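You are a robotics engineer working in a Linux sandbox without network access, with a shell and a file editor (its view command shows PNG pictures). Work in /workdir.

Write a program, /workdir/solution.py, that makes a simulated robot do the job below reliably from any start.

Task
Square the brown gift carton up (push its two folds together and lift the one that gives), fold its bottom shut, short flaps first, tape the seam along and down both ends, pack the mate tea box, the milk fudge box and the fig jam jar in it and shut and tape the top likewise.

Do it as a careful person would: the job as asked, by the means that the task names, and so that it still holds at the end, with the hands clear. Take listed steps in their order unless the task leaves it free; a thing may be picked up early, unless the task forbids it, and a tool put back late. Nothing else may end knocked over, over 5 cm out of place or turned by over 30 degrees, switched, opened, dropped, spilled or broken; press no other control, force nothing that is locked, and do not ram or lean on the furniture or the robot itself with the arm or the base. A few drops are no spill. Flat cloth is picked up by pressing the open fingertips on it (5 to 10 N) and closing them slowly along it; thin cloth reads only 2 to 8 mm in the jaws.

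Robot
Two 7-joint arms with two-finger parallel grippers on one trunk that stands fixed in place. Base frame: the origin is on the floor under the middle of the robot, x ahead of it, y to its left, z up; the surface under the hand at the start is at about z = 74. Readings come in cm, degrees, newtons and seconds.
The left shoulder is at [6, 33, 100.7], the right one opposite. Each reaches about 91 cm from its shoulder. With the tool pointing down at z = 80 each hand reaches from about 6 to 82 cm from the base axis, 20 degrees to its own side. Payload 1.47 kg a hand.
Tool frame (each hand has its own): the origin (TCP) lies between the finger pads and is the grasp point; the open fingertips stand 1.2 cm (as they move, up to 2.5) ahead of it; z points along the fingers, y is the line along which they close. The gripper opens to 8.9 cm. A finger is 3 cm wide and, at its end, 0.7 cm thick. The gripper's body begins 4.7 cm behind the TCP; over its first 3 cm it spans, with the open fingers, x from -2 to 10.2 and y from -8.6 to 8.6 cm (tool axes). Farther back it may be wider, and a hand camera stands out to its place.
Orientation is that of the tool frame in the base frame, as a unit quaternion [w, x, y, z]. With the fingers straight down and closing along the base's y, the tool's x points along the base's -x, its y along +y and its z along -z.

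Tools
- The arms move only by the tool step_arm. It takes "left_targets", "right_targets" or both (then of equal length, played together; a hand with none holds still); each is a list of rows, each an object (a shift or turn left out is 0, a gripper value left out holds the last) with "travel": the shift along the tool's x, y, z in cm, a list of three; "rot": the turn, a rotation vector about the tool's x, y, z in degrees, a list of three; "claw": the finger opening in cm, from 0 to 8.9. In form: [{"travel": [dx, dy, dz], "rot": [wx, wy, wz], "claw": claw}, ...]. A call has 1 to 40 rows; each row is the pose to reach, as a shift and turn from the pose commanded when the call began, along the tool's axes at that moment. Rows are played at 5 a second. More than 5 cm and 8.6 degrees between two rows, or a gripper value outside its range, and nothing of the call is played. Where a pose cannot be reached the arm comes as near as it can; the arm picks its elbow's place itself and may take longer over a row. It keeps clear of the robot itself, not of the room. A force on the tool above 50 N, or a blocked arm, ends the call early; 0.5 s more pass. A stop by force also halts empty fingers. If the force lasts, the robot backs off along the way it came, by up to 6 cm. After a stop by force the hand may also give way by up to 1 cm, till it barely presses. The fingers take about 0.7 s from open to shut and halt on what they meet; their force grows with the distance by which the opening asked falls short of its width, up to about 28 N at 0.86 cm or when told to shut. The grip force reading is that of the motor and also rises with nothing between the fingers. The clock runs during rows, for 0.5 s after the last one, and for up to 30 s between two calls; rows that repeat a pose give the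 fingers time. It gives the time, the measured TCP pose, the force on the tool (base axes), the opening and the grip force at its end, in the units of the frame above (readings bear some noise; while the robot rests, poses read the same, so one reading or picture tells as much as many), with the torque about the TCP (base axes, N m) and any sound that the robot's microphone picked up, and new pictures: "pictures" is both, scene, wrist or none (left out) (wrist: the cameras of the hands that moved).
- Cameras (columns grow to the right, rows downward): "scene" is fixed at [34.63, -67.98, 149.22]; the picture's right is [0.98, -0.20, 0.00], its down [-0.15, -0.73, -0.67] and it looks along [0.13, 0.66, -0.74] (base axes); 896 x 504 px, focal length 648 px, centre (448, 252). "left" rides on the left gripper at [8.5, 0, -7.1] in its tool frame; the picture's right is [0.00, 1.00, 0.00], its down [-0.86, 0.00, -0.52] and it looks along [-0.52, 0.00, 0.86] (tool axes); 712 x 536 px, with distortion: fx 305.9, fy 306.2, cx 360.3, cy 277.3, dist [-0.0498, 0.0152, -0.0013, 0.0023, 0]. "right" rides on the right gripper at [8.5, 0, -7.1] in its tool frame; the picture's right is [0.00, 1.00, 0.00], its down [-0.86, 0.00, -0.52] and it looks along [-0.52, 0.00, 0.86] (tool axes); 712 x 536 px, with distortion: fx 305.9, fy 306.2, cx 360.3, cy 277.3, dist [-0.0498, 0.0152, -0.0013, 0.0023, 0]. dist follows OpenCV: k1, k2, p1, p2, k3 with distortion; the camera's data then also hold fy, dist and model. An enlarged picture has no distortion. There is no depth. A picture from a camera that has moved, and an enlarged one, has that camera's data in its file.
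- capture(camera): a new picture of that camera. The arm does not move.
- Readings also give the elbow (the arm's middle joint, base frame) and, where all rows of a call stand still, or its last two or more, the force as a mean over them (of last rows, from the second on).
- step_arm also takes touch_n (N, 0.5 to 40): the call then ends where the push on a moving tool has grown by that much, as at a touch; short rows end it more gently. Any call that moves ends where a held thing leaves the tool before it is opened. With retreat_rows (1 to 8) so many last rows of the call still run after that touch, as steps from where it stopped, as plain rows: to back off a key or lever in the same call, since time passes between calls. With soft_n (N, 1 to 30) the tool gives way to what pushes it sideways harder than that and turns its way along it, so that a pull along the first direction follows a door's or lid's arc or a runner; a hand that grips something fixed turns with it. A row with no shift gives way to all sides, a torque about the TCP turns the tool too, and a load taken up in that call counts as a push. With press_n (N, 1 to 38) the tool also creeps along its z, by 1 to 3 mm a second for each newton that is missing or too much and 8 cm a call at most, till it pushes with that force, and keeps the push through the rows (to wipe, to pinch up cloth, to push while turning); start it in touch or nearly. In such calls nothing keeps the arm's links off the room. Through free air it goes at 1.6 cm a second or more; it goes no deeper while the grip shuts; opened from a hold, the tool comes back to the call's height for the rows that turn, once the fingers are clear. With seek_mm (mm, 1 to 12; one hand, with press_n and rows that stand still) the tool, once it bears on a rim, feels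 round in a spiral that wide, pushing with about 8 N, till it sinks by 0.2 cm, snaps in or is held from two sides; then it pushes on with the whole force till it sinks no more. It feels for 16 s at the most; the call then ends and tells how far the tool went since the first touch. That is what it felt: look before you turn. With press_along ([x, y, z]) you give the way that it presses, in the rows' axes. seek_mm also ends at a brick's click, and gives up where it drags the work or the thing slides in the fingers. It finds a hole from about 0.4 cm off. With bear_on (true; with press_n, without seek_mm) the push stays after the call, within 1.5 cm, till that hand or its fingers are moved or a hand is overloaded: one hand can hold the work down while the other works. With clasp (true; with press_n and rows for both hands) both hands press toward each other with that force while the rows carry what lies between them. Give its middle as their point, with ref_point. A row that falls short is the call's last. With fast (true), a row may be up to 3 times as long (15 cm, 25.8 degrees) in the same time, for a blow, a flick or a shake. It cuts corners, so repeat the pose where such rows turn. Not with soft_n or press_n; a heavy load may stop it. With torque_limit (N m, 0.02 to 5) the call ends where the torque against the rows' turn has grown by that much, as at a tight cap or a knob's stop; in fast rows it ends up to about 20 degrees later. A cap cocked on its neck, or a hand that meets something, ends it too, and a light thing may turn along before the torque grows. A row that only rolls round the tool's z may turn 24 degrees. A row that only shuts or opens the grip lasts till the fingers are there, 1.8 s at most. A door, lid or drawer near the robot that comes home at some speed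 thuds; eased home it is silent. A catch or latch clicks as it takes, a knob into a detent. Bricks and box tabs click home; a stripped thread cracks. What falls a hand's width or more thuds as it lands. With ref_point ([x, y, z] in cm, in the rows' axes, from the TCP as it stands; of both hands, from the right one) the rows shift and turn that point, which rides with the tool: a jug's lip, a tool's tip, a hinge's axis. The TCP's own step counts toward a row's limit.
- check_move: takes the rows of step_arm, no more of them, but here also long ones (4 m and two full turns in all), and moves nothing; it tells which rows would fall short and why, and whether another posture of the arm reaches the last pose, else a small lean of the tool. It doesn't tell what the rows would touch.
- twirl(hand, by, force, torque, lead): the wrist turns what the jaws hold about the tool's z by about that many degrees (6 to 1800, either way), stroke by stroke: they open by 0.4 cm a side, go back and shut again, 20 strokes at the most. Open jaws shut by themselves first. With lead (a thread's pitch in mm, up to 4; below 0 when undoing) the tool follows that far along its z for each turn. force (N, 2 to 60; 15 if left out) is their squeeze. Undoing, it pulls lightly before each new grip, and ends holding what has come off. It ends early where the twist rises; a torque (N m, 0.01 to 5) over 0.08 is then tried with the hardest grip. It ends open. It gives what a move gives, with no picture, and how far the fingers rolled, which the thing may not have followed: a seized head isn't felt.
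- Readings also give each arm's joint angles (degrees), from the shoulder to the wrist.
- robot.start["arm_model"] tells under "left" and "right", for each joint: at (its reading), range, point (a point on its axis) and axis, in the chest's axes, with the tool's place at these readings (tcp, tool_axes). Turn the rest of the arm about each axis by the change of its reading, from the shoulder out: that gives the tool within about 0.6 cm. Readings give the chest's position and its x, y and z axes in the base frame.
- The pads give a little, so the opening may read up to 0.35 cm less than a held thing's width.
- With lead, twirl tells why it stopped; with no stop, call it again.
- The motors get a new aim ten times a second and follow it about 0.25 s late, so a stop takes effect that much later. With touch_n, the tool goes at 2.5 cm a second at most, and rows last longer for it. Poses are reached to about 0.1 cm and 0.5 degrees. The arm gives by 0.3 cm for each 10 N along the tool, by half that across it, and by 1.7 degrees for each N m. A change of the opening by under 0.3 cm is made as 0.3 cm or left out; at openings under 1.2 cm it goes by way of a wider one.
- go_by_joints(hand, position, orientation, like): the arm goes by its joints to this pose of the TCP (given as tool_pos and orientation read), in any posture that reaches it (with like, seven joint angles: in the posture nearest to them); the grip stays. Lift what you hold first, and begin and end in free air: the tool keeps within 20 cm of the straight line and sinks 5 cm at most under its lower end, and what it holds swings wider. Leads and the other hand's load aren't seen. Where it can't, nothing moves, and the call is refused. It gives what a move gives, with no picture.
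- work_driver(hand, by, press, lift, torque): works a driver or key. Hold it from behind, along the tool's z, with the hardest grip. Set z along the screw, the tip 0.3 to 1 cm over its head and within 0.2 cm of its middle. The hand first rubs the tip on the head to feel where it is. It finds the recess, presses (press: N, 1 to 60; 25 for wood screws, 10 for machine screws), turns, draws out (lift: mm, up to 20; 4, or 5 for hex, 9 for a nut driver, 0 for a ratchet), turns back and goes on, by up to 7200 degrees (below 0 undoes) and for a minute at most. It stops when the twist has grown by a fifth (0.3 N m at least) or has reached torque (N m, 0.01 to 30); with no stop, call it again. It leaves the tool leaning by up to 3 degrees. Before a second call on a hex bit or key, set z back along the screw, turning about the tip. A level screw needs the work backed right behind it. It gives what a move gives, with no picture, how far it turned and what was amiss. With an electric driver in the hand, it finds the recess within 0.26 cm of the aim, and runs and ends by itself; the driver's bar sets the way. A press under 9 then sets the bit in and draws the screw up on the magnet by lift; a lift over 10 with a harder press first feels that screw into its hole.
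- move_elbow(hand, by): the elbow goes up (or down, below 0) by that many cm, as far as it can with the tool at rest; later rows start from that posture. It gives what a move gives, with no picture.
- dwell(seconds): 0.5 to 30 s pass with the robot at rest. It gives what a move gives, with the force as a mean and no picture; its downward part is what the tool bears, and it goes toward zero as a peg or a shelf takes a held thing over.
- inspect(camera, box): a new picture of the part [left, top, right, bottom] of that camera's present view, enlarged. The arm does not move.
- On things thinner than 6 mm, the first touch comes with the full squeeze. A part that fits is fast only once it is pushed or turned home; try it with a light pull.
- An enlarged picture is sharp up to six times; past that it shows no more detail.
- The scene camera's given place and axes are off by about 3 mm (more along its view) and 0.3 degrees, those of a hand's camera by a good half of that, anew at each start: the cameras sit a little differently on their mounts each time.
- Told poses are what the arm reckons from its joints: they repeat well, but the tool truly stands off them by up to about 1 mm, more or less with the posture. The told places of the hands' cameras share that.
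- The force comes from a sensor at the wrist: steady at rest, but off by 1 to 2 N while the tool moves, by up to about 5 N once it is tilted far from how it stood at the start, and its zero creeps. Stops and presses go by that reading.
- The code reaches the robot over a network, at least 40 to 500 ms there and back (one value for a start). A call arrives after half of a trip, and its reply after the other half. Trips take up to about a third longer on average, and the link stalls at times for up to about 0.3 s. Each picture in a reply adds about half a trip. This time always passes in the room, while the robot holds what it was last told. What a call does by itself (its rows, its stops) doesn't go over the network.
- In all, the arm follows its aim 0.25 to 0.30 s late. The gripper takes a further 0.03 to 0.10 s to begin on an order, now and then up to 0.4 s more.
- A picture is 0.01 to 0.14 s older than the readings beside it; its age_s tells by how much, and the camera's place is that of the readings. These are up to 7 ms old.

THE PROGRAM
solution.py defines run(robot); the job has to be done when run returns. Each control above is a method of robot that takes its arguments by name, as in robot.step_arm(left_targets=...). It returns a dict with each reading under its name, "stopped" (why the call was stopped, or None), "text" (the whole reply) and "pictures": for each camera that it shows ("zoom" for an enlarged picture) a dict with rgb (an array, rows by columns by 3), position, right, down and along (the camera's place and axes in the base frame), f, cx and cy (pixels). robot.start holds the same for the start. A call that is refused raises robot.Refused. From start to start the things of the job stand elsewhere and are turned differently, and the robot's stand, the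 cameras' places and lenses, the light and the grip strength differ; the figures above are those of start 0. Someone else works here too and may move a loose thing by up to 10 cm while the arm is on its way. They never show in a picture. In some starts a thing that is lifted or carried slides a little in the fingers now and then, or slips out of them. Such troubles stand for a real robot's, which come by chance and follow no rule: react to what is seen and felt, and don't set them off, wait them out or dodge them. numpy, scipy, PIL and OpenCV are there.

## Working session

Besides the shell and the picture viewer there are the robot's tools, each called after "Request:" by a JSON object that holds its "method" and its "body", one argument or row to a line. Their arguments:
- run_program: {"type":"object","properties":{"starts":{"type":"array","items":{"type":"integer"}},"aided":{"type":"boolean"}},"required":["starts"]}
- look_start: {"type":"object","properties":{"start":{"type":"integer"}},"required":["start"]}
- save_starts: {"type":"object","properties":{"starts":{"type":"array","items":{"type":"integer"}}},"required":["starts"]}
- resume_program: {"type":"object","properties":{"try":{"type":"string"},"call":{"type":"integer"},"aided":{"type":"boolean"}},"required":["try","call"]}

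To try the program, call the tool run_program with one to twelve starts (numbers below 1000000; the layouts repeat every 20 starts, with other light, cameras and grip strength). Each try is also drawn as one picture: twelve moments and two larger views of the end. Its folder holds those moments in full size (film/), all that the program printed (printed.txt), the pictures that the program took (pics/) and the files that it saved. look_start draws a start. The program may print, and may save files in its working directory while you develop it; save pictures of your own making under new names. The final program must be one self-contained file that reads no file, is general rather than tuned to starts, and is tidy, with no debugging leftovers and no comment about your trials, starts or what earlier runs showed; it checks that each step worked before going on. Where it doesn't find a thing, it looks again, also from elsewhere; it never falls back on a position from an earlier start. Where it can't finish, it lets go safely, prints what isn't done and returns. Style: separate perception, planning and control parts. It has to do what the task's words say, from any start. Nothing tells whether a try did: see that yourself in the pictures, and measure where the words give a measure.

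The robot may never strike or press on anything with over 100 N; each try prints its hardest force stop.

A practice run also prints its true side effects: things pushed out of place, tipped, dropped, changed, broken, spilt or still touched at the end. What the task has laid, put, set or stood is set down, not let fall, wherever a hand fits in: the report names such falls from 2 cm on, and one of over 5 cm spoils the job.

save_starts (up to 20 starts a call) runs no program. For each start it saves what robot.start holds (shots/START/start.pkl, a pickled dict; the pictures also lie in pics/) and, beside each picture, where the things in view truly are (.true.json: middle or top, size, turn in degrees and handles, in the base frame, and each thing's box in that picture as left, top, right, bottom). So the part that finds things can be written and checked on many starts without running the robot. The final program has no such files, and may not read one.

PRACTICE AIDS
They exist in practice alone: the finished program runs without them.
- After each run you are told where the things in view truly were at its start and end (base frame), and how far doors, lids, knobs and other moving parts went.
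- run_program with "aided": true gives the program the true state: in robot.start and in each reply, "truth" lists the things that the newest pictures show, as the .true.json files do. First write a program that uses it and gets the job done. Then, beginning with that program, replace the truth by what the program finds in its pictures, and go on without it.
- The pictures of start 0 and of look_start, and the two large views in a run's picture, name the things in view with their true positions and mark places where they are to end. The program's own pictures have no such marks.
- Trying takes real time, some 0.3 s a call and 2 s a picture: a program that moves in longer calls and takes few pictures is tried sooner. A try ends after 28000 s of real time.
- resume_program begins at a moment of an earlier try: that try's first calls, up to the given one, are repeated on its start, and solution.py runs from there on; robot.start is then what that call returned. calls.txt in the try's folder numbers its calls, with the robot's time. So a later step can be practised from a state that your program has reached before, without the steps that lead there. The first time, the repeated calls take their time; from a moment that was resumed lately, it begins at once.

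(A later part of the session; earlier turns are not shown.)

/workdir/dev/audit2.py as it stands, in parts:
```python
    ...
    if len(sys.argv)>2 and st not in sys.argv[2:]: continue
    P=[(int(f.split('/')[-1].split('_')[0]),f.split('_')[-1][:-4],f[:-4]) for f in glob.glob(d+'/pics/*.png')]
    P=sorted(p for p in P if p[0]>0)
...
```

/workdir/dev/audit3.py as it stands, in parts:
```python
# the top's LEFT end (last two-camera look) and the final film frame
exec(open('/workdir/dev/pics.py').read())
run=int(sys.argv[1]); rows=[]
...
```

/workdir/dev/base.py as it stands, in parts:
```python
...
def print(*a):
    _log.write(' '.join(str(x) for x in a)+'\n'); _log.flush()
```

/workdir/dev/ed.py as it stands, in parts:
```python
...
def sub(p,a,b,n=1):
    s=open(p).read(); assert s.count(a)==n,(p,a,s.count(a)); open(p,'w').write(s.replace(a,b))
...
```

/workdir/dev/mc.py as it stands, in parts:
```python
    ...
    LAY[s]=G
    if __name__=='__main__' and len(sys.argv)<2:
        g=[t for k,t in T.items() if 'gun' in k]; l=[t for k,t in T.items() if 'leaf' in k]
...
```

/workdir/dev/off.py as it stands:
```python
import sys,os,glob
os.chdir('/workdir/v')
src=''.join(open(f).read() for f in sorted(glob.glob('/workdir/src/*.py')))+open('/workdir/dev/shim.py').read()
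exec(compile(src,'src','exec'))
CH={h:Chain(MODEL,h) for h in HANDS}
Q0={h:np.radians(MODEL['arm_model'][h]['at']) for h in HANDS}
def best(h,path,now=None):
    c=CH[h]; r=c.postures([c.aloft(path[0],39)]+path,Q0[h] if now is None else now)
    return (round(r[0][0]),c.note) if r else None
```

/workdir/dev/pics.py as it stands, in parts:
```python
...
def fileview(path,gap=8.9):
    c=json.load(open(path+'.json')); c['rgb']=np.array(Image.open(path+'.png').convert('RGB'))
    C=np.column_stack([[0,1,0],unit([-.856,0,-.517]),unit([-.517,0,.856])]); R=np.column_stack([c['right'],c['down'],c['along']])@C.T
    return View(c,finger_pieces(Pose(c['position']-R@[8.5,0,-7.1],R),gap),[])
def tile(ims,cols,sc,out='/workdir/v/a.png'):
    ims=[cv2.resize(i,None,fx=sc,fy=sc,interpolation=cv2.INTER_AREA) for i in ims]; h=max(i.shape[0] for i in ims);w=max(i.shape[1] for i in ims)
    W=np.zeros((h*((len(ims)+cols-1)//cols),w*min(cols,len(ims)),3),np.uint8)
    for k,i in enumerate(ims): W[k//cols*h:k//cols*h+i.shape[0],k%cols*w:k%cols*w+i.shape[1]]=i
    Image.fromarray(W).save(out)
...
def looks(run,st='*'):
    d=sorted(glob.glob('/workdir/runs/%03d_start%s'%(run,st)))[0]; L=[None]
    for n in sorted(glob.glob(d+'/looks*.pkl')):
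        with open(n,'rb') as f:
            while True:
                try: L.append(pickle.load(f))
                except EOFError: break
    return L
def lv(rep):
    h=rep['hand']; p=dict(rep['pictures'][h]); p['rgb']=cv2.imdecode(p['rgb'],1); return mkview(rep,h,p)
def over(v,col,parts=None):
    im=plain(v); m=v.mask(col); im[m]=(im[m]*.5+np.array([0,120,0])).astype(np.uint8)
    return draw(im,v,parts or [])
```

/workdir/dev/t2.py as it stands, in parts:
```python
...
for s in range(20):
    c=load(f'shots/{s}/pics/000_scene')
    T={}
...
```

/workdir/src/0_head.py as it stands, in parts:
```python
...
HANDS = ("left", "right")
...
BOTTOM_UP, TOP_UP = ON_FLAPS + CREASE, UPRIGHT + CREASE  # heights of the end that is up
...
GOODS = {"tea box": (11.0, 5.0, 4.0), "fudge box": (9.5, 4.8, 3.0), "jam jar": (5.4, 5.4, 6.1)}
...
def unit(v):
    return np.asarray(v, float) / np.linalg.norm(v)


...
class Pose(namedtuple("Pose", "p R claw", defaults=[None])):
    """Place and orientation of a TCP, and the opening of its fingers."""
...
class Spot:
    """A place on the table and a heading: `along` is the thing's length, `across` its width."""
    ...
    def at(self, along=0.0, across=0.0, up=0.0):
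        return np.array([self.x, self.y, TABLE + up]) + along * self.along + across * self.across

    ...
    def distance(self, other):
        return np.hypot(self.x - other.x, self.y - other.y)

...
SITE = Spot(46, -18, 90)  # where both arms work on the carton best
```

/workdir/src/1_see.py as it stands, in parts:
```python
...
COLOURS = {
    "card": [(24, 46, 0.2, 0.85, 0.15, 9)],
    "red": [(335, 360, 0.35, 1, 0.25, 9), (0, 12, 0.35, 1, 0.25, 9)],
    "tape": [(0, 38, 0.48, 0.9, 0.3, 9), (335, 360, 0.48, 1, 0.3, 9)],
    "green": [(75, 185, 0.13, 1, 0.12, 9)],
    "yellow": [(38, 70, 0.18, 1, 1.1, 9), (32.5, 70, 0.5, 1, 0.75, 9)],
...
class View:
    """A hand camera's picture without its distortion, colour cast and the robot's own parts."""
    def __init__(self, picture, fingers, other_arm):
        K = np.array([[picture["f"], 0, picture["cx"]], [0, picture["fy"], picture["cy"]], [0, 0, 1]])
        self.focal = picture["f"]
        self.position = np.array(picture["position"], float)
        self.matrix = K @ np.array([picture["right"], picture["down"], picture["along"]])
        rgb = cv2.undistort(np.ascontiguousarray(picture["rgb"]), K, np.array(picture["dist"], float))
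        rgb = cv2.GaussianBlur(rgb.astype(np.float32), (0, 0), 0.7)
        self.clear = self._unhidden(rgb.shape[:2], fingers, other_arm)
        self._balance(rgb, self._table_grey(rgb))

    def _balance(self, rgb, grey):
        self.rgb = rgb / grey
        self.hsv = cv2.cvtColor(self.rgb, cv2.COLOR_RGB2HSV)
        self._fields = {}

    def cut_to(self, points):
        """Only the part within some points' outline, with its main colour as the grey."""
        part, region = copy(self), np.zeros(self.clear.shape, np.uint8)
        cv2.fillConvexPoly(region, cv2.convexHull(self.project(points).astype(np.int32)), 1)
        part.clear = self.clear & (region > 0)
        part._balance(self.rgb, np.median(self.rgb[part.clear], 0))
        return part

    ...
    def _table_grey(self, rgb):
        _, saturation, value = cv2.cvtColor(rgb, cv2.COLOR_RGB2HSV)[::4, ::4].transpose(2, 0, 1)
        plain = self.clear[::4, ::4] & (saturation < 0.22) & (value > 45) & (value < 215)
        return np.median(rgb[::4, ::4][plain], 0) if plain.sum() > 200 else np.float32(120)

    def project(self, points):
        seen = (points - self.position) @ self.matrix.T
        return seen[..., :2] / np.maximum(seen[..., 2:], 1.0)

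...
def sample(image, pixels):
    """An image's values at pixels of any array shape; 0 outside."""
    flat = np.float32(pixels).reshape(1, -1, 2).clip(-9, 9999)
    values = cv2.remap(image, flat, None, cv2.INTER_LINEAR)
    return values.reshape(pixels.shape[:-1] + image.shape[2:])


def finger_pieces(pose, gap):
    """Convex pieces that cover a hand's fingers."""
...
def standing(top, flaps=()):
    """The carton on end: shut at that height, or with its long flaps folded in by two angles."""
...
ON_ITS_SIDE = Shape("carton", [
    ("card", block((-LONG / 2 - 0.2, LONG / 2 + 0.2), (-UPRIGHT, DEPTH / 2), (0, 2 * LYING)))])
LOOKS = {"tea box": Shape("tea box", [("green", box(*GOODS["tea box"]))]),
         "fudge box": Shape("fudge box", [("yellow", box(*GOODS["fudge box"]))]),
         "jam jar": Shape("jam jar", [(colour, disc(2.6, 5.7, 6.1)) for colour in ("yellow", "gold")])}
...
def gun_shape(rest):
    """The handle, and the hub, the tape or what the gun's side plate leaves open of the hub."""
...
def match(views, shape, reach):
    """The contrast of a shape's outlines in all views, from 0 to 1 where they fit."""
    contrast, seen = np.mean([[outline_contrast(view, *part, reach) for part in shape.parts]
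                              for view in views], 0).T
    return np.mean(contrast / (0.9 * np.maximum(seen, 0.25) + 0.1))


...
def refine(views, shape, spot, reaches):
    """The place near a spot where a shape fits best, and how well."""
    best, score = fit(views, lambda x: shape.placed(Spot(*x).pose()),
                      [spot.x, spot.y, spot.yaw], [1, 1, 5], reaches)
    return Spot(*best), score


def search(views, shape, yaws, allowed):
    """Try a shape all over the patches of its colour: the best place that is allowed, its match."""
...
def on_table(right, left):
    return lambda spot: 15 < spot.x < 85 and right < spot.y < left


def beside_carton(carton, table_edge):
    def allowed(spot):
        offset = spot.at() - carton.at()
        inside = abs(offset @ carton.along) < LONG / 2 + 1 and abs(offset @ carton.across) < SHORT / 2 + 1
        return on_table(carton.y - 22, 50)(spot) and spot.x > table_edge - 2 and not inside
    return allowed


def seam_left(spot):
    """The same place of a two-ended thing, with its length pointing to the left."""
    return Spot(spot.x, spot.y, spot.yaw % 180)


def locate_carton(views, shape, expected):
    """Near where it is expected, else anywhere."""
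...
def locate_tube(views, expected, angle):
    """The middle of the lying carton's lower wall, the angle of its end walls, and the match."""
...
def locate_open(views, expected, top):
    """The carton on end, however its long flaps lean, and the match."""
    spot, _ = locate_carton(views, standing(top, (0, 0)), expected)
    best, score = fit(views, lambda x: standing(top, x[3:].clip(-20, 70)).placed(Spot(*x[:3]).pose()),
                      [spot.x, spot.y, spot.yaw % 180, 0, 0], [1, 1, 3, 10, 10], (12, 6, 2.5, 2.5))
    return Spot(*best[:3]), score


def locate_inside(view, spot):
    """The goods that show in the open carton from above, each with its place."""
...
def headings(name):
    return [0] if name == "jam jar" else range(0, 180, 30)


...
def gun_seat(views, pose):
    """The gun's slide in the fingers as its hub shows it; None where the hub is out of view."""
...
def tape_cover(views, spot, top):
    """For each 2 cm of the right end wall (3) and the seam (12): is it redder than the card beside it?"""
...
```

View /workdir/v/a.png

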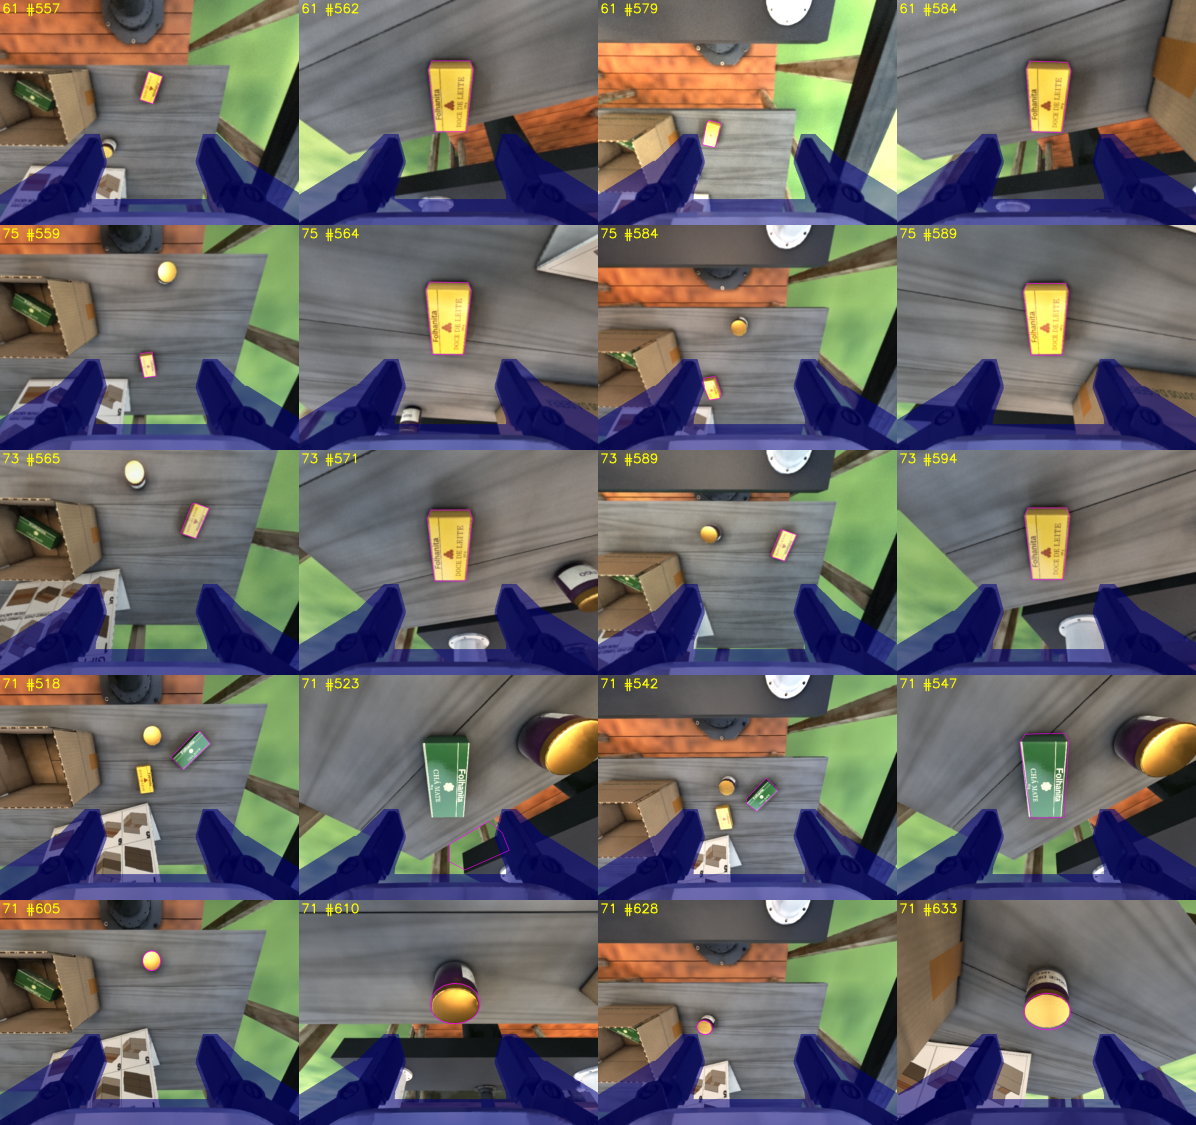

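```bash
cd /workdir
cat > dev/stress.py <<'EOF'
# stress the carton's perception with camera gain: python3 dev/stress.py RUN starts...
exec(open('/workdir/dev/pics.py').read())
def load(path):
    c=json.load(open(path+'.json')); c['rgb']=np.array(Image.open(path+'.png').convert('RGB')); return c
def view(c,gain=1,gap=8.9):
    c=dict(c); c['rgb']=(c['rgb']*np.float32(gain)).clip(0,255).astype(np.uint8)
    C=np.column_stack([[0,1,0],unit([-.856,0,-.517]),unit([-.517,0,.856])]); R=np.column_stack([c['right'],c['down'],c['along']])@C.T
    return View(c,finger_pieces(Pose(c['position']-R@[8.5,0,-7.1],R),gap),[])
def grey0(d,h):
    rgb=cv2.GaussianBlur(load(d+'/pics/000_'+h)['rgb'].astype(np.float32),(0,0),1)[:300]
    _,s,v=cv2.cvtColor(rgb,cv2.COLOR_RGB2HSV).transpose(2,0,1); return np.median(rgb[(s<.22)&(v>45)&(v<215)],0)
def events(d):
    P=[(int(f.split('/')[-1].split('_')[0]),f.split('_')[-1][:-4],f[:-4]) for f in glob.glob(d+'/pics/*.png')]
    P=sorted(p for p in P if p[0]>0); ev=[];i=0
    while i<len(P):
        if P[i][1]=='left' and i+1<len(P) and P[i+1][1]=='right' and P[i+1][0]<=P[i][0]+2: ev.append(('B',P[i][2],P[i+1][2])); i+=2
        else: ev.append((P[i][1][0].upper(),P[i][2])); i+=1
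    return ev
def sp_of(r): return r[0][0] if isinstance(r[0],tuple) else r[0]
LOC={'flat':lambda vs:locate_tube(vs,SITE,2),'tube':lambda vs:locate_tube(vs,SITE,88),'openB':lambda vs:locate_open(vs,SITE,BOTTOM_UP),
     'shutB':lambda vs:locate_carton(vs,standing(BOTTOM_UP),SITE),'side':lambda vs:locate_carton(vs,ON_ITS_SIDE,SITE),
     'openT':lambda vs:locate_open(vs,SITE,TOP_UP),'shutT':lambda vs:locate_carton(vs,standing(TOP_UP),SITE)}
TARGETS={'red':(185,162,150),'white':(190,190,192),'blue':(170,182,200),'dark':(60,62,66)}
def carton_looks(d):
    ev=events(d); s=''.join(e[0] for e in ev); B=[e for e in ev if e[0]=='B']
    firstR=s.index('R'); firstL=s.index('LLL'); lastR=s.rindex('R',0,firstL)
    return [('flat',ev[0]),('tube',ev[2]),('openB',ev[firstR-1]),('shutB',ev[s.index('B',firstR)+1]),('shutB',ev[lastR+1]),('side',ev[lastR+2]),('openT',ev[firstL-1]),('shutT',B[-2]),('shutT',B[-1])]
if __name__=='__main__' and len(sys.argv)>2:
  for st in sys.argv[2:]:
    d='/workdir/runs/%03d_start%s'%(int(sys.argv[1]),st); g={h:grey0(d,h) for h in HANDS}
    for k,e in carton_looks(d):
        cs=[load(p) for p in e[1:]]; r0=LOC[k]([view(c) for c in cs]); a=sp_of(r0); out='%s %-6s %.2f'%(st,k,r0[1])
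        for name,t in TARGETS.items():
            r=LOC[k]([view(c,np.array(t)/g[h]) for c,h in zip(cs,HANDS)]); b=sp_of(r)
            out+=' | %s %.2f %4.2f %4.1f'%(name[0],r[1],a.distance(b),abs((a.yaw-b.yaw+90)%180-90)) if b else ' | none'
        print(out,flush=True)
EOF
export OMP_NUM_THREADS=1 OPENBLAS_NUM_THREADS=1; time (python3 dev/stress.py 48 61 > /tmp/s1.txt & python3 dev/stress.py 48 68 > /tmp/s2.txt; wait); cat /tmp/s1.txt /tmp/s2.txt
```

```text
61 flat   0.85 | r 0.09 33.58  7.6 | w 0.14 37.05 57.1 | b 0.33 0.11  0.2 | d 0.85 0.01  0.0
61 tube   0.72 | r 0.29 41.49 17.7 | w 0.29 38.85 16.6 | b 0.38 0.15  0.1 | d 0.73 0.01  0.1
61 openB  0.78 | r 0.74 0.05  0.1 | w 0.76 0.00  0.1 | b 0.78 0.08  0.1 | d 0.78 0.01  0.0
61 shutB  0.78 | r 0.13 3.77 73.3 | w 0.20 40.55 13.8 | b 0.53 0.08  0.1 | d 0.78 0.00  0.1
61 shutB  0.78 | r 0.38 0.17  0.2 | w 0.39 0.05  0.0 | b 0.47 0.06  0.1 | d 0.78 0.01  0.1
61 side   0.75 | r 0.22 28.56  9.6 | w 0.25 41.91 70.8 | b 0.21 28.88 10.1 | d 0.75 0.02  0.1
61 openT  0.78 | r 0.71 0.08  0.2 | w 0.71 0.05  0.1 | b 0.78 0.10  0.1 | d 0.79 0.01  0.1
61 shutT  0.83 | r 0.27 0.07  0.3 | w 0.27 0.04  0.1 | b 0.46 0.04  0.2 | d 0.83 0.01  0.1
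61 shutT  0.81 | r 0.39 0.06  0.1 | w 0.38 0.03  0.2 | b 0.61 0.06  0.0 | d 0.81 0.01  0.0
68 flat   0.84 | r 0.40 40.99  9.6 | w 0.42 41.20  9.6 | b 0.30 0.09  0.1 | d 0.84 0.05  0.0
68 tube   0.73 | r 0.20 32.82 85.7 | w 0.25 33.31 80.4 | b 0.42 0.07  0.4 | d 0.73 0.04  0.1
68 openB  0.75 | r 0.61 0.10  0.1 | w 0.62 0.11  0.1 | b 0.68 0.36  0.5 | d 0.74 0.07  0.1
68 shutB  0.75 | r 0.19 37.60 37.6 | w 0.38 0.05  0.4 | b 0.46 0.16  0.2 | d 0.74 0.06  0.0
68 shutB  0.80 | r 0.37 0.13  0.1 | w 0.40 0.20  0.4 | b 0.45 0.17  0.1 | d 0.79 0.06  0.2
68 side   0.76 | r 0.23 0.20  0.0 | w 0.24 0.16  0.6 | b 0.32 0.16  0.8 | d 0.75 0.07  0.0
68 openT  0.79 | r 0.69 0.16  0.0 | w 0.72 0.04  0.1 | b 0.78 0.07  0.0 | d 0.77 0.13  0.2
68 shutT  0.83 | r 0.14 21.38 89.8 | w 0.14 32.30 42.8 | b 0.54 0.06  0.1 | d 0.83 0.09  0.0
68 shutT  0.82 | r 0.36 0.05  0.3 | w 0.40 0.03  0.4 | b 0.50 0.17  0.1 | d 0.81 0.03  0.0
real	0m24.845s
user	0m45.081s
sys	0m1.889s
```

```bash
cd /workdir; cat > /tmp/real.py <<'EOF'
exec(open('/workdir/dev/pics.py').read())
import re
rows=[]
for d in sorted(glob.glob('/workdir/runs/04[356]_start*')):
    run=int(d.split('/')[-1][:3]); st=d.split('start')[1]; L=looks(run,st); step=''; got=None
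    for a in open(d+'/log.txt'):
        if a.startswith('=='): step=a
        m=re.match(r'\s+#(\d+) carton (above )?\(([-\d.]+) ([-\d.]+) ([-\d.]+)',a)
        if m and 'lay it on' in step and not got: got=(int(m[1]),Spot(*map(float,m.groups()[2:])))
    if not got: continue
    n,sp=got; pts=np.array([sp.at(a,c,BOTTOM_UP) for a in np.arange(-10,10.1,1) for c in (-7,-6,-5,-4,4,5,6,7)])
    for k in (-1,0):
        rep=L[n+k]; v=lv(rep); c=rep['pictures'][rep['hand']]; raw=cv2.imdecode(c['rgb'],1)
        K=np.array([[c['f'],0,c['cx']],[0,c['fy'],c['cy']],[0,0,1]]); raw=cv2.undistort(raw,K,np.array(c['dist'],float))
        r=np.median(sample(raw,v.project(pts)),0); grey=r/np.median(sample(v.rgb,v.project(pts)),0); h=sample(v.hsv,v.project(pts))
        rows.append((grey[0],'%s%s hue %2.0f..%2.0f sat %.2f..%.2f val %.2f raw %s grey %s'%(st,rep['hand'][0],*np.percentile(h[:,0],[5,95]),*np.percentile(h[:,1],[5,95]),np.median(h[:,2]),r.astype(int),grey.astype(int))))
rows.sort(); print(len(rows)); print(*[r[1] for r in rows[:4]+rows[-10:]],sep='\n')
EOF
python3 /tmp/real.py
```

```text
72
56l hue 33..35 sat 0.38..0.42 val 1.85 raw [171 139  93] grey [92 91 85]
21l hue 30..31 sat 0.41..0.45 val 1.87 raw [173 145 110] grey [ 92  98 103]
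47l hue 32..34 sat 0.40..0.46 val 2.00 raw [189 154 114] grey [ 94  96 103]
32l hue 31..33 sat 0.41..0.46 val 2.02 raw [193 159 113] grey [ 95  98 100]
44r hue 32..35 sat 0.34..0.40 val 1.75 raw [233 189 134] grey [133 129 123]
66l hue 34..35 sat 0.33..0.39 val 1.80 raw [243 222 172] grey [135 146 153]
43r hue 35..37 sat 0.28..0.35 val 1.65 raw [231 202 152] grey [139 139 133]
46l hue 34..35 sat 0.30..0.36 val 1.58 raw [221 196 152] grey [139 143 143]
38l hue 35..36 sat 0.33..0.38 val 1.61 raw [225 187 134] grey [140 136 129]
53r hue 36..37 sat 0.26..0.32 val 1.55 raw [220 194 160] grey [141 141 145]
38r hue 36..38 sat 0.29..0.35 val 1.68 raw [242 206 152] grey [144 139 133]
37r hue 34..35 sat 0.28..0.35 val 1.60 raw [231 206 161] grey [144 148 147]
54r hue 34..36 sat 0.28..0.35 val 1.55 raw [227 202 164] grey [146 150 156]
46r hue 36..37 sat 0.26..0.32 val 1.53 raw [241 216 173] grey [157 158 158]
```

```bash
cd /workdir; cat dev/ed.py; cat > /tmp/st2.py <<'EOF'
__name__='x'
exec(open('/workdir/dev/stress.py').read())
MODE=sys.argv[1]
if MODE=='B': COLOURS['card'].append((46,75,0.15,0.5,1.3,9))
if MODE=='C':
    old=View.__init__
    def init(self,picture,f,o):
        old(self,picture,f,o)
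        K=np.array([[picture["f"], 0, picture["cx"]], [0, picture["fy"], picture["cy"]], [0, 0, 1]])
        raw=cv2.GaussianBlur(cv2.undistort(np.ascontiguousarray(picture["rgb"]), K, np.array(picture["dist"], float)).astype(np.float32),(0,0),0.7)
        r,g,b=self.rgb.transpose(2,0,1); c=raw[...,0]>248
        r[c]=np.maximum(r,b+1.45*(g-b))[c]; self._balance(self.rgb,np.float32(1))
    View.__init__=init
CAST={'n':(1,1,1),'r':(1,0.9,0.84),'b':(1,1.07,1.15)}
for st in sys.argv[2:]:
    d='/workdir/runs/048_start%s'%st; CL=carton_looks(d); g={}
    e=CL[4][1]; cs=[load(p) for p in e[1:]]; vs=[view(c) for c in cs]; sp=LOC['shutB'](vs)[0]
    pts=np.array([sp.at(a,c,BOTTOM_UP) for a in np.arange(-10,10.1,1) for c in (-7,-6,-5,-4,4,5,6,7)])
    for h,c,v in zip(HANDS,cs,vs):
        K=np.array([[c['f'],0,c['cx']],[0,c['fy'],c['cy']],[0,0,1]]); raw=cv2.undistort(c['rgb'],K,np.array(c['dist'],float))
        r=np.median(sample(raw,v.project(pts)),0); bal=np.median(sample(v.rgb,v.project(pts)),0); g[h]=285/bal[0]/(r/bal)
    for k,e in CL:
        cs=[load(p) for p in e[1:]]; r0=LOC[k]([view(c) for c in cs]); a=sp_of(r0); out='%s %-6s %.2f'%(st,k,r0[1])
        for name,t in CAST.items():
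            r=LOC[k]([view(c,np.array(t)*g[h]) for c,h in zip(cs,HANDS)]); b=sp_of(r)
            out+=' | %s %.2f %5.2f'%(name[0],r[1],a.distance(b)) if b else ' | none'
        print(out,flush=True)
EOF
export OMP_NUM_THREADS=1 OPENBLAS_NUM_THREADS=1; (python3 /tmp/st2.py A 61 72 > /tmp/sA.txt & python3 /tmp/st2.py B 61 72 > /tmp/sB.txt; wait); python3 /tmp/st2.py C 61 72 > /tmp/sC.txt; paste <(cat /tmp/sA.txt) <(cut -c10- /tmp/sB.txt) <(cut -c10- /tmp/sC.txt)
```

```text
import os; os.chdir('/workdir')
def sub(p,a,b,n=1):
    s=open(p).read(); assert s.count(a)==n,(p,a,s.count(a)); open(p,'w').write(s.replace(a,b))
def cut(p,a,b,new):
    s=open(p).read(); i=s.index(a); j=s.index(b,i); open(p,'w').write(s[:i]+new+s[j:])
P='src/2_plan.py'; J='src/4_job.py'; C='src/3_control.py'; S='src/1_see.py'; H='src/0_head.py'
61 flat   0.85 | n 0.78  0.02 | r 0.79  0.05 | b 0.83  0.02	 0.85 | n 0.85  0.00 | r 0.84  0.02 | b 0.85  0.02	 0.85 | n 0.85  0.01 | r 0.84  0.01 | b 0.85  0.03
61 tube   0.72 | n 0.50  0.08 | r 0.47  0.02 | b 0.58  0.10	 0.71 | n 0.72  0.01 | r 0.70  0.04 | b 0.68  0.09	 0.72 | n 0.71  0.03 | r 0.69  0.07 | b 0.69  0.05
61 openB  0.78 | n 0.78  0.01 | r 0.77  0.01 | b 0.79  0.07	 0.79 | n 0.77  0.01 | r 0.78  0.01 | b 0.79  0.06	 0.78 | n 0.77  0.00 | r 0.70  0.08 | b 0.79  0.04
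61 shutB  0.78 | n 0.75  0.01 | r 0.75  0.01 | b 0.77  0.02	 0.77 | n 0.78  0.01 | r 0.78  0.01 | b 0.78  0.03	 0.78 | n 0.78  0.01 | r 0.77  0.03 | b 0.78  0.03
61 shutB  0.78 | n 0.60  0.09 | r 0.60  0.08 | b 0.71  0.03	 0.77 | n 0.78  0.08 | r 0.78  0.08 | b 0.78  0.06	 0.78 | n 0.78  0.04 | r 0.77  0.02 | b 0.78  0.03
61 side   0.75 | n 0.48  0.20 | r 0.48  0.20 | b 0.67  0.08	 0.73 | n 0.76  0.04 | r 0.75  0.05 | b 0.70  0.12	 0.75 | n 0.75  0.02 | r 0.74  0.05 | b 0.70  0.09
61 openT  0.78 | n 0.78  0.01 | r 0.78  0.03 | b 0.79  0.04	 0.77 | n 0.77  0.06 | r 0.77  0.03 | b 0.78  0.13	 0.78 | n 0.77  0.02 | r 0.77  0.09 | b 0.78  0.04
61 shutT  0.83 | n 0.59  0.04 | r 0.59  0.04 | b 0.74  0.04	 0.83 | n 0.81  0.01 | r 0.81  0.00 | b 0.76  0.04	 0.83 | n 0.80  0.04 | r 0.81  0.02 | b 0.76  0.04
61 shutT  0.81 | n 0.80  0.01 | r 0.80  0.02 | b 0.81  0.01	 0.81 | n 0.81  0.01 | r 0.80  0.02 | b 0.82  0.03	 0.81 | n 0.81  0.01 | r 0.80  0.02 | b 0.81  0.01
72 flat   0.83 | n 0.35  0.11 | r 0.22 19.52 | b 0.45  0.14	 0.83 | n 0.80  0.06 | r 0.81  0.06 | b 0.46  0.14	 0.83 | n 0.80  0.06 | r 0.79  0.09 | b 0.49  0.14
72 tube   0.74 | n 0.40  0.15 | r 0.40  0.16 | b 0.46  0.03	 0.74 | n 0.70  0.07 | r 0.72  0.06 | b 0.46  0.04	 0.74 | n 0.66  0.11 | r 0.73  0.03 | b 0.46  0.03
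72 openB  0.81 | n 0.79  0.01 | r 0.78  0.02 | b 0.80  0.14	 0.81 | n 0.79  0.00 | r 0.78  0.01 | b 0.80  0.12	 0.81 | n 0.79  0.02 | r 0.78  0.01 | b 0.80  0.14
72 shutB  0.78 | n 0.62  0.10 | r 0.61  0.12 | b 0.64  0.08	 0.77 | n 0.77  0.04 | r 0.77  0.05 | b 0.66  0.11	 0.78 | n 0.77  0.05 | r 0.77  0.04 | b 0.67  0.09
72 shutB  0.80 | n 0.54  0.08 | r 0.54  0.07 | b 0.65  0.07	 0.79 | n 0.79  0.05 | r 0.79  0.05 | b 0.65  0.07	 0.80 | n 0.79  0.04 | r 0.78  0.04 | b 0.65  0.07
72 side   0.71 | n 0.38  0.17 | r 0.38  0.17 | b 0.41  0.25	 0.71 | n 0.66  0.04 | r 0.68  0.02 | b 0.41  0.23	 0.71 | n 0.63  0.05 | r 0.70  0.03 | b 0.42  0.23
72 openT  0.81 | n 0.80  0.04 | r 0.79  0.08 | b 0.80  0.10	 0.80 | n 0.80  0.05 | r 0.79  0.07 | b 0.80  0.11	 0.81 | n 0.80  0.04 | r 0.79  0.06 | b 0.80  0.12
72 shutT  0.83 | n 0.73  0.04 | r 0.72  0.03 | b 0.72  0.07	 0.83 | n 0.83  0.01 | r 0.83  0.01 | b 0.74  0.06	 0.83 | n 0.83  0.01 | r 0.83  0.01 | b 0.74  0.06
72 shutT  0.83 | n 0.60  0.07 | r 0.59  0.06 | b 0.60  0.15	 0.83 | n 0.81  0.02 | r 0.81  0.04 | b 0.61  0.14	 0.83 | n 0.80  0.01 | r 0.81  0.03 | b 0.60  0.14
```

```bash
cd /workdir; cat > dev/stress2.py <<'EOF'
# goods, gun, seat, tape and inside under overexposure: python3 dev/stress2.py OVER starts...
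__name__='x'
exec(open('/workdir/dev/stress.py').read())
OVER=float(sys.argv[1]); CAST={'n':(1,1,1),'r':(1,0.9,0.84),'b':(1,1.07,1.15)}
def gains(d,CL):
    e=CL[4][1]; cs=[load(p) for p in e[1:]]; vs=[view(c) for c in cs]; sp=LOC['shutB'](vs)[0]; g={}
    pts=np.array([sp.at(a,c,BOTTOM_UP) for a in np.arange(-10,10.1,1) for c in (-7,-6,-5,-4,4,5,6,7)])
    for h,c,v in zip(HANDS,cs,vs):
        K=np.array([[c['f'],0,c['cx']],[0,c['fy'],c['cy']],[0,0,1]]); raw=cv2.undistort(c['rgb'],K,np.array(c['dist'],float))
        r=np.median(sample(raw,v.project(pts)),0); bal=np.median(sample(v.rgb,v.project(pts)),0); g[h]=OVER/bal[0]/(r/bal)
    return g
def pose_of(c):
    C=np.column_stack([[0,1,0],unit([-.856,0,-.517]),unit([-.517,0,.856])]); R=np.column_stack([c['right'],c['down'],c['along']])@C.T
    return Pose(c['position']-R@[8.5,0,-7.1],R)
for st in sys.argv[2:]:
    d='/workdir/runs/048_start%s'%st; CL=carton_looks(d); g=gains(d,CL); ev=events(d); s=''.join(e[0] for e in ev)
    def each(path,gap=8.9):
        c=load(path); h=path.split('_')[-1]; return [view(c,1,gap)]+[view(c,np.array(t)*g[h],gap) for t in CAST.values()]
    def show(name,rs): print(st,'%-16s'%name,*['%.2f %5.2f |'%(r[1],r[0].distance(rs[0][0])) if r[0] else 'none |' for r in rs],flush=True)
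    L=s.index('LLL'); carton=LOC['openT']([view(load(p)) for p in ev[L-1][1:]])[0]
    for k,name in enumerate(GOODS):
        rs=[search([v],LOOKS[name],headings(name),beside_carton(carton,20)) for v in each(ev[L+1+4*k][1])]; show(name,rs)
        show(name+' close',[refine([v],LOOKS[name],rs[0][0],(14,6,3.5)) for v in each(ev[L+2+4*k][1])])
    print(st,'inside',*[len(locate_inside(v,carton)) for v in each(ev[s.rindex('L')][1])])
    R=s.index('R'); rs=[search([v],gun_shape('flat'),range(0,360,10),on_table(-90,-15)) for v in each(ev[R+1][1])]; show('gun',rs)
    show('gun close',[refine([v],gun_shape('flat'),rs[0][0],(14,6,3.5)) for v in each(ev[R+2][1],6.5)])
    for k in (3,5): print(st,'seat',*[None if x is None else x.round(2) for x in (gun_seat([v],pose_of(load(ev[R+k][1]))) for v in each(ev[R+k][1],2.2))])
    for k,top in ((R,BOTTOM_UP),(R+8,BOTTOM_UP),(len(s)-2,TOP_UP)):
        vs=each(ev[k][1]); sp=seam_left(locate_carton(vs[:1],standing(top),SITE)[0])
        print(st,'tape',*[''.join('#' if x else '.' for x in tape_cover([v],sp,top)) for v in vs],*['%.2f'%locate_carton([v],standing(top),SITE)[1] for v in vs])
EOF
cp -r src /tmp/src_bak; python3 - <<'EOF'
exec(open('/workdir/dev/ed.py').read())
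sub(S,'''"card": [(24, 46, 0.2, 0.85, 0.15, 9)],''','''"card": [(24, 46, 0.2, 0.85, 0.15, 9), (24, 75, 0.15, 0.5, 1.3, 9)],  # and overexposed''')
EOF
export OMP_NUM_THREADS=1 OPENBLAS_NUM_THREADS=1; (python3 dev/stress2.py 280 64 70 > /tmp/s1.txt 2>&1 & python3 dev/stress2.py 280 72 69 > /tmp/s2.txt 2>&1; wait); cat /tmp/s1.txt /tmp/s2.txt
```

```text
64 tea box          0.53  0.00 | 0.46 28.33 | 0.45 28.39 | 0.53  0.02 |
64 tea box close    0.87  0.00 | 0.87  0.05 | 0.87  0.06 | 0.81  0.03 |
64 fudge box        0.67  0.00 | 0.71  0.02 | 0.73  0.03 | 0.46  0.22 |
64 fudge box close  0.76  0.00 | 0.81  0.06 | 0.80  0.03 | 0.49  0.05 |
64 jam jar          none | none | none | none |
Traceback (most recent call last):
  File "/workdir/dev/stress2.py", line 23, in <module>
    show(name+' close',[refine([v],LOOKS[name],rs[0][0],(14,6,3.5)) for v in each(ev[L+2+4*k][1])])
                        ~~~~~~^^^^^^^^^^^^^^^^^^^^^^^^^^^^^^^^^^^^^
  File "src", line 329, in refine
AttributeError: 'NoneType' object has no attribute 'x'
72 tea box          0.85  0.00 | 0.83  0.01 | 0.87  0.02 | 0.73  0.03 |
72 tea box close    0.79  0.00 | 0.75  0.06 | 0.83  0.02 | 0.75  0.09 |
72 fudge box        0.86  0.00 | 0.39 23.66 | 0.36 25.27 | 0.39 23.67 |
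72 fudge box close  0.89  0.00 | 0.89  0.01 | 0.89  0.01 | 0.89  0.02 |
72 jam jar          0.90  0.00 | 0.89  0.01 | 0.86  0.04 | 0.89  0.01 |
72 jam jar close    0.71  0.00 | 0.71  0.01 | 0.71  0.01 | 0.70  0.03 |
72 inside 3 3 3 3
72 gun              0.88  0.00 | 0.88  0.00 | 0.88  0.01 | 0.87  0.01 |
72 gun close        0.86  0.00 | 0.86  0.00 | 0.86  0.00 | 0.86  0.01 |
72 seat [-0.04 -0.1  -0.83] [-0.04 -0.09 -0.83] [-0.04 -0.1  -0.84] [-0.04 -0.08 -0.77]
72 seat [0.04 0.01 0.49] [ 0.03 -0.02  0.29] [0.02 0.01 0.41] [0.02 0.01 0.4 ]
72 tape ............... ............##. ............##. ............##. 0.80 0.75 0.76 0.53
72 tape ###########.... ###########.#.. ###########.#.. ###########.#.. 0.80 0.82 0.82 0.81
72 tape ##############. ##############. ##############. ##############. 0.80 0.81 0.81 0.56
69 tea box          0.79  0.00 | 0.72  0.16 | 0.77  0.04 | 0.71  0.17 |
69 tea box close    0.79  0.00 | 0.75  0.07 | 0.77  0.04 | 0.75  0.08 |
69 fudge box        0.86  0.00 | 0.61  0.11 | none | 0.47  0.10 |
69 fudge box close  0.88  0.00 | 0.88  0.01 | 0.88  0.00 | 0.88  0.05 |
69 jam jar          0.81  0.00 | 0.60  0.08 | none | 0.58  0.06 |
69 jam jar close    0.84  0.00 | 0.84  0.01 | 0.64  0.06 | 0.85  0.02 |
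69 inside 3 3 3 3
69 gun              0.88  0.00 | 0.88  0.00 | 0.88  0.00 | 0.88  0.00 |
69 gun close        0.86  0.00 | 0.86  0.01 | 0.86  0.01 | 0.86  0.01 |
69 seat [-0.08  0.14 -0.51] [-0.08  0.15 -0.47] [-0.08  0.15 -0.48] [-0.07  0.13 -0.55]
69 seat [-0.03  0.15  0.18] [-0.04  0.14  0.02] [-0.03  0.14  0.06] [-0.03  0.14  0.08]
69 tape ............... ............#.. ............#.. ............#.. 0.71 0.74 0.73 0.77
69 tape ###########.... ###########.#.. ###########.#.. ###########.#.. 0.71 0.74 0.73 0.78
69 tape ##############. ##############. ##############. ##############. 0.82 0.82 0.81 0.81
```

```bash
cd /workdir; cat > /tmp/st3.py <<'EOF'
import sys; sys.argv=['x','280']
exec(open('/workdir/dev/stress2.py').read())
ims=[]
for st in ('72','69','64'):
    d='/workdir/runs/048_start%s'%st; CL=carton_looks(d); g=gains(d,CL); ev=events(d); s=''.join(e[0] for e in ev); L=s.index('LLL'); print(st,s,g)
    c=load(ev[L+1][1]); ims.append(c['rgb'][40:380,150:600]); ims.append((c['rgb']*np.array(CAST['r'])*g['left']).clip(0,255).astype(np.uint8)[40:380,150:600]); ims.append(over(view(c,np.array(CAST['r'])*g['left']),'yellow')[40:380,150:600])
tile(ims,3,0.85)
EOF
python3 /tmp/st3.py
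```

```text
72 BBBBBBBRRRRRRRRRRBBBBRRRRRRRRRRBBBBLLLLLLLLLLLLBRRRRRRRRRRBBBBRRRRRRRRRR {'left': array([1.2 , 1.18, 1.1 ]), 'right': array([1.36, 1.38, 1.36])}
69 BBBBBBBRRRRRRRRRRBBBBRRRRRRRRRRBBBBLLLLLLLLLLLLBRRRRRRRRRRBBBBRRRRRRRRRR {'left': array([1.37, 1.39, 1.36]), 'right': array([1.44, 1.48, 1.51])}
64 BBBBBBBRRRRRRRRRRBBBBRRRRRRRRRRBBBBLLLLLLLLLLLLLLBRRRRRRRRRRBBBBRRRRRRRRRR {'left': array([1.13, 1.05, 1.01]), 'right': array([1.38, 1.35, 1.32])}
```

View /workdir/v/a.png

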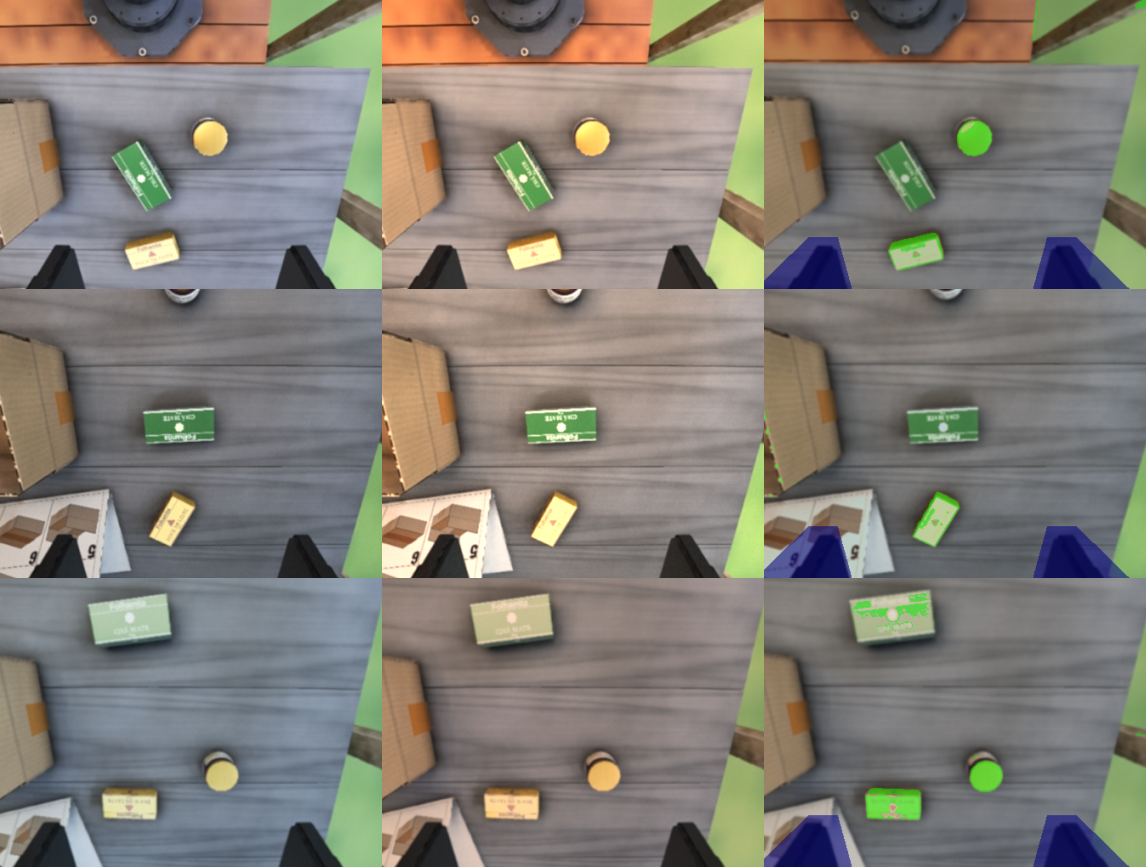

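```bash
cd /workdir; python3 - <<'EOF'
exec(open('/workdir/dev/ed.py').read())
sub(S,'''"card": [(24, 46, 0.2, 0.85, 0.15, 9), (24, 75, 0.15, 0.5, 1.3, 9)],  # and overexposed''','''"card": [(24, 46, 0.2, 0.85, 0.15, 9)],''')
sub(S,'''        self._balance(rgb, self._table_grey(rgb))

    def _balance(self, rgb, grey):
        self.rgb = rgb / grey
''','''        colours = rgb / self._table_grey(rgb)
        red, green, blue = colours.transpose(2, 0, 1)
        overexposed = rgb[..., 0] > 248  # red is cut off first, which would turn warm colours greenish
        red[overexposed] = np.maximum(red, blue + 1.45 * (green - blue))[overexposed]
        self._set_colours(colours)

    def _set_colours(self, rgb):
        self.rgb = rgb
''')
sub(S,'''part._balance(self.rgb, np.median(self.rgb[part.clear], 0))''','''part._set_colours(self.rgb / np.median(self.rgb[part.clear], 0))''')
EOF
grep -n "_balance" -r src dev/shim.py dev/pics.py; diff -r src dev/src_048
export OMP_NUM_THREADS=1 OPENBLAS_NUM_THREADS=1; (python3 dev/stress2.py 280 65 70 > /tmp/s1.txt 2>&1 & python3 dev/stress2.py 280 72 69 > /tmp/s2.txt 2>&1; wait); cat /tmp/s1.txt /tmp/s2.txt | grep -v "seat\|gun"
```

```text
diff -r src/1_see.py dev/src_048/1_see.py
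31,35c31
<         colours = rgb / self._table_grey(rgb)
<         red, green, blue = colours.transpose(2, 0, 1)
<         overexposed = rgb[..., 0] > 248  # red is cut off first, which would turn warm colours greenish
<         red[overexposed] = np.maximum(red, blue + 1.45 * (green - blue))[overexposed]
<         self._set_colours(colours)
---
>         self._balance(rgb, self._table_grey(rgb))
37,38c33,34
<     def _set_colours(self, rgb):
<         self.rgb = rgb
---
>     def _balance(self, rgb, grey):
>         self.rgb = rgb / grey
47c43
<         part._set_colours(self.rgb / np.median(self.rgb[part.clear], 0))
---
>         part._balance(self.rgb, np.median(self.rgb[part.clear], 0))
65 tea box          0.86  0.00 | 0.84  0.01 | 0.86  0.03 | 0.83  0.03 |
65 tea box close    0.80  0.00 | 0.75  0.02 | 0.78  0.01 | 0.74  0.02 |
65 fudge box        0.87  0.00 | 0.87  0.02 | 0.87  0.02 | 0.57  0.05 |
65 fudge box close  0.87  0.00 | 0.88  0.00 | 0.88  0.01 | 0.88  0.01 |
65 jam jar          0.90  0.00 | none | 0.70  0.04 | none |
65 jam jar close    0.84  0.00 | 0.84  0.02 | 0.83  0.02 | 0.84  0.00 |
65 inside 3 3 3 3
65 tape ............#.. .............#. .............#. ............##. 0.82 0.81 0.82 0.72
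65 tape ###########.... ###########.#.. ###########.#.. ###########.#.. 0.81 0.81 0.82 0.79
65 tape ##############. ##############. ##############. ##############. 0.80 0.80 0.80 0.76
70 tea box          0.79  0.00 | 0.58  0.07 | 0.66  0.05 | 0.56  0.09 |
70 tea box close    0.79  0.00 | 0.76  0.03 | 0.79  0.02 | 0.76  0.04 |
70 fudge box        0.87  0.00 | 0.87  0.00 | 0.87  0.01 | 0.87  0.01 |
70 fudge box close  0.88  0.00 | 0.89  0.01 | 0.89  0.01 | 0.89  0.01 |
70 jam jar          0.81  0.00 | 0.82  0.02 | 0.80  0.03 | 0.63  0.07 |
70 jam jar close    0.81  0.00 | 0.81  0.00 | 0.80  0.00 | 0.81  0.01 |
70 inside 3 3 3 3
70 tape ............... .............#. .............#. .....#.......#. 0.72 0.73 0.72 0.74
70 tape ###########.... ########.##..#. ########.##..#. ###########..#. 0.72 0.73 0.72 0.74
70 tape ##############. ##############. ##############. ##############. 0.82 0.82 0.82 0.82
72 tea box          0.85  0.00 | 0.83  0.01 | 0.87  0.02 | 0.72  0.04 |
72 tea box close    0.79  0.00 | 0.75  0.06 | 0.80  0.02 | 0.75  0.10 |
72 fudge box        0.86  0.00 | 0.62  0.05 | 0.85  0.04 | 0.39 23.74 |
72 fudge box close  0.89  0.00 | 0.89  0.00 | 0.89  0.01 | 0.89  0.01 |
72 jam jar          0.90  0.00 | 0.89  0.01 | 0.89  0.01 | 0.89  0.01 |
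72 jam jar close    0.71  0.00 | 0.71  0.01 | 0.71  0.01 | 0.70  0.03 |
72 inside 3 3 3 3
72 tape ............... ............##. .............#. ............##. 0.80 0.70 0.81 0.51
72 tape ###########.... ###########.#.. ###########.#.. ###########.#.. 0.82 0.82 0.81 0.77
72 tape ##############. ##############. ##############. ##############. 0.80 0.81 0.81 0.48
69 tea box          0.79  0.00 | 0.72  0.16 | 0.77  0.04 | 0.70  0.22 |
69 tea box close    0.79  0.00 | 0.75  0.07 | 0.77  0.04 | 0.75  0.08 |
69 fudge box        0.86  0.00 | 0.85  0.02 | 0.86  0.05 | 0.48  0.10 |
69 fudge box close  0.88  0.00 | 0.88  0.01 | 0.88  0.00 | 0.88  0.05 |
69 jam jar          0.81  0.00 | 0.63  0.08 | 0.69  0.06 | 0.59  0.06 |
69 jam jar close    0.84  0.00 | 0.84  0.01 | 0.83  0.01 | 0.85  0.02 |
69 inside 3 3 3 3
69 tape ............... ............#.. ............#.. ............... 0.73 0.75 0.73 0.77
69 tape ###########.... ###########.... ###########.... ###########.... 0.73 0.74 0.73 0.77
69 tape ##############. ##############. ##############. ##############. 0.82 0.82 0.81 0.81
```

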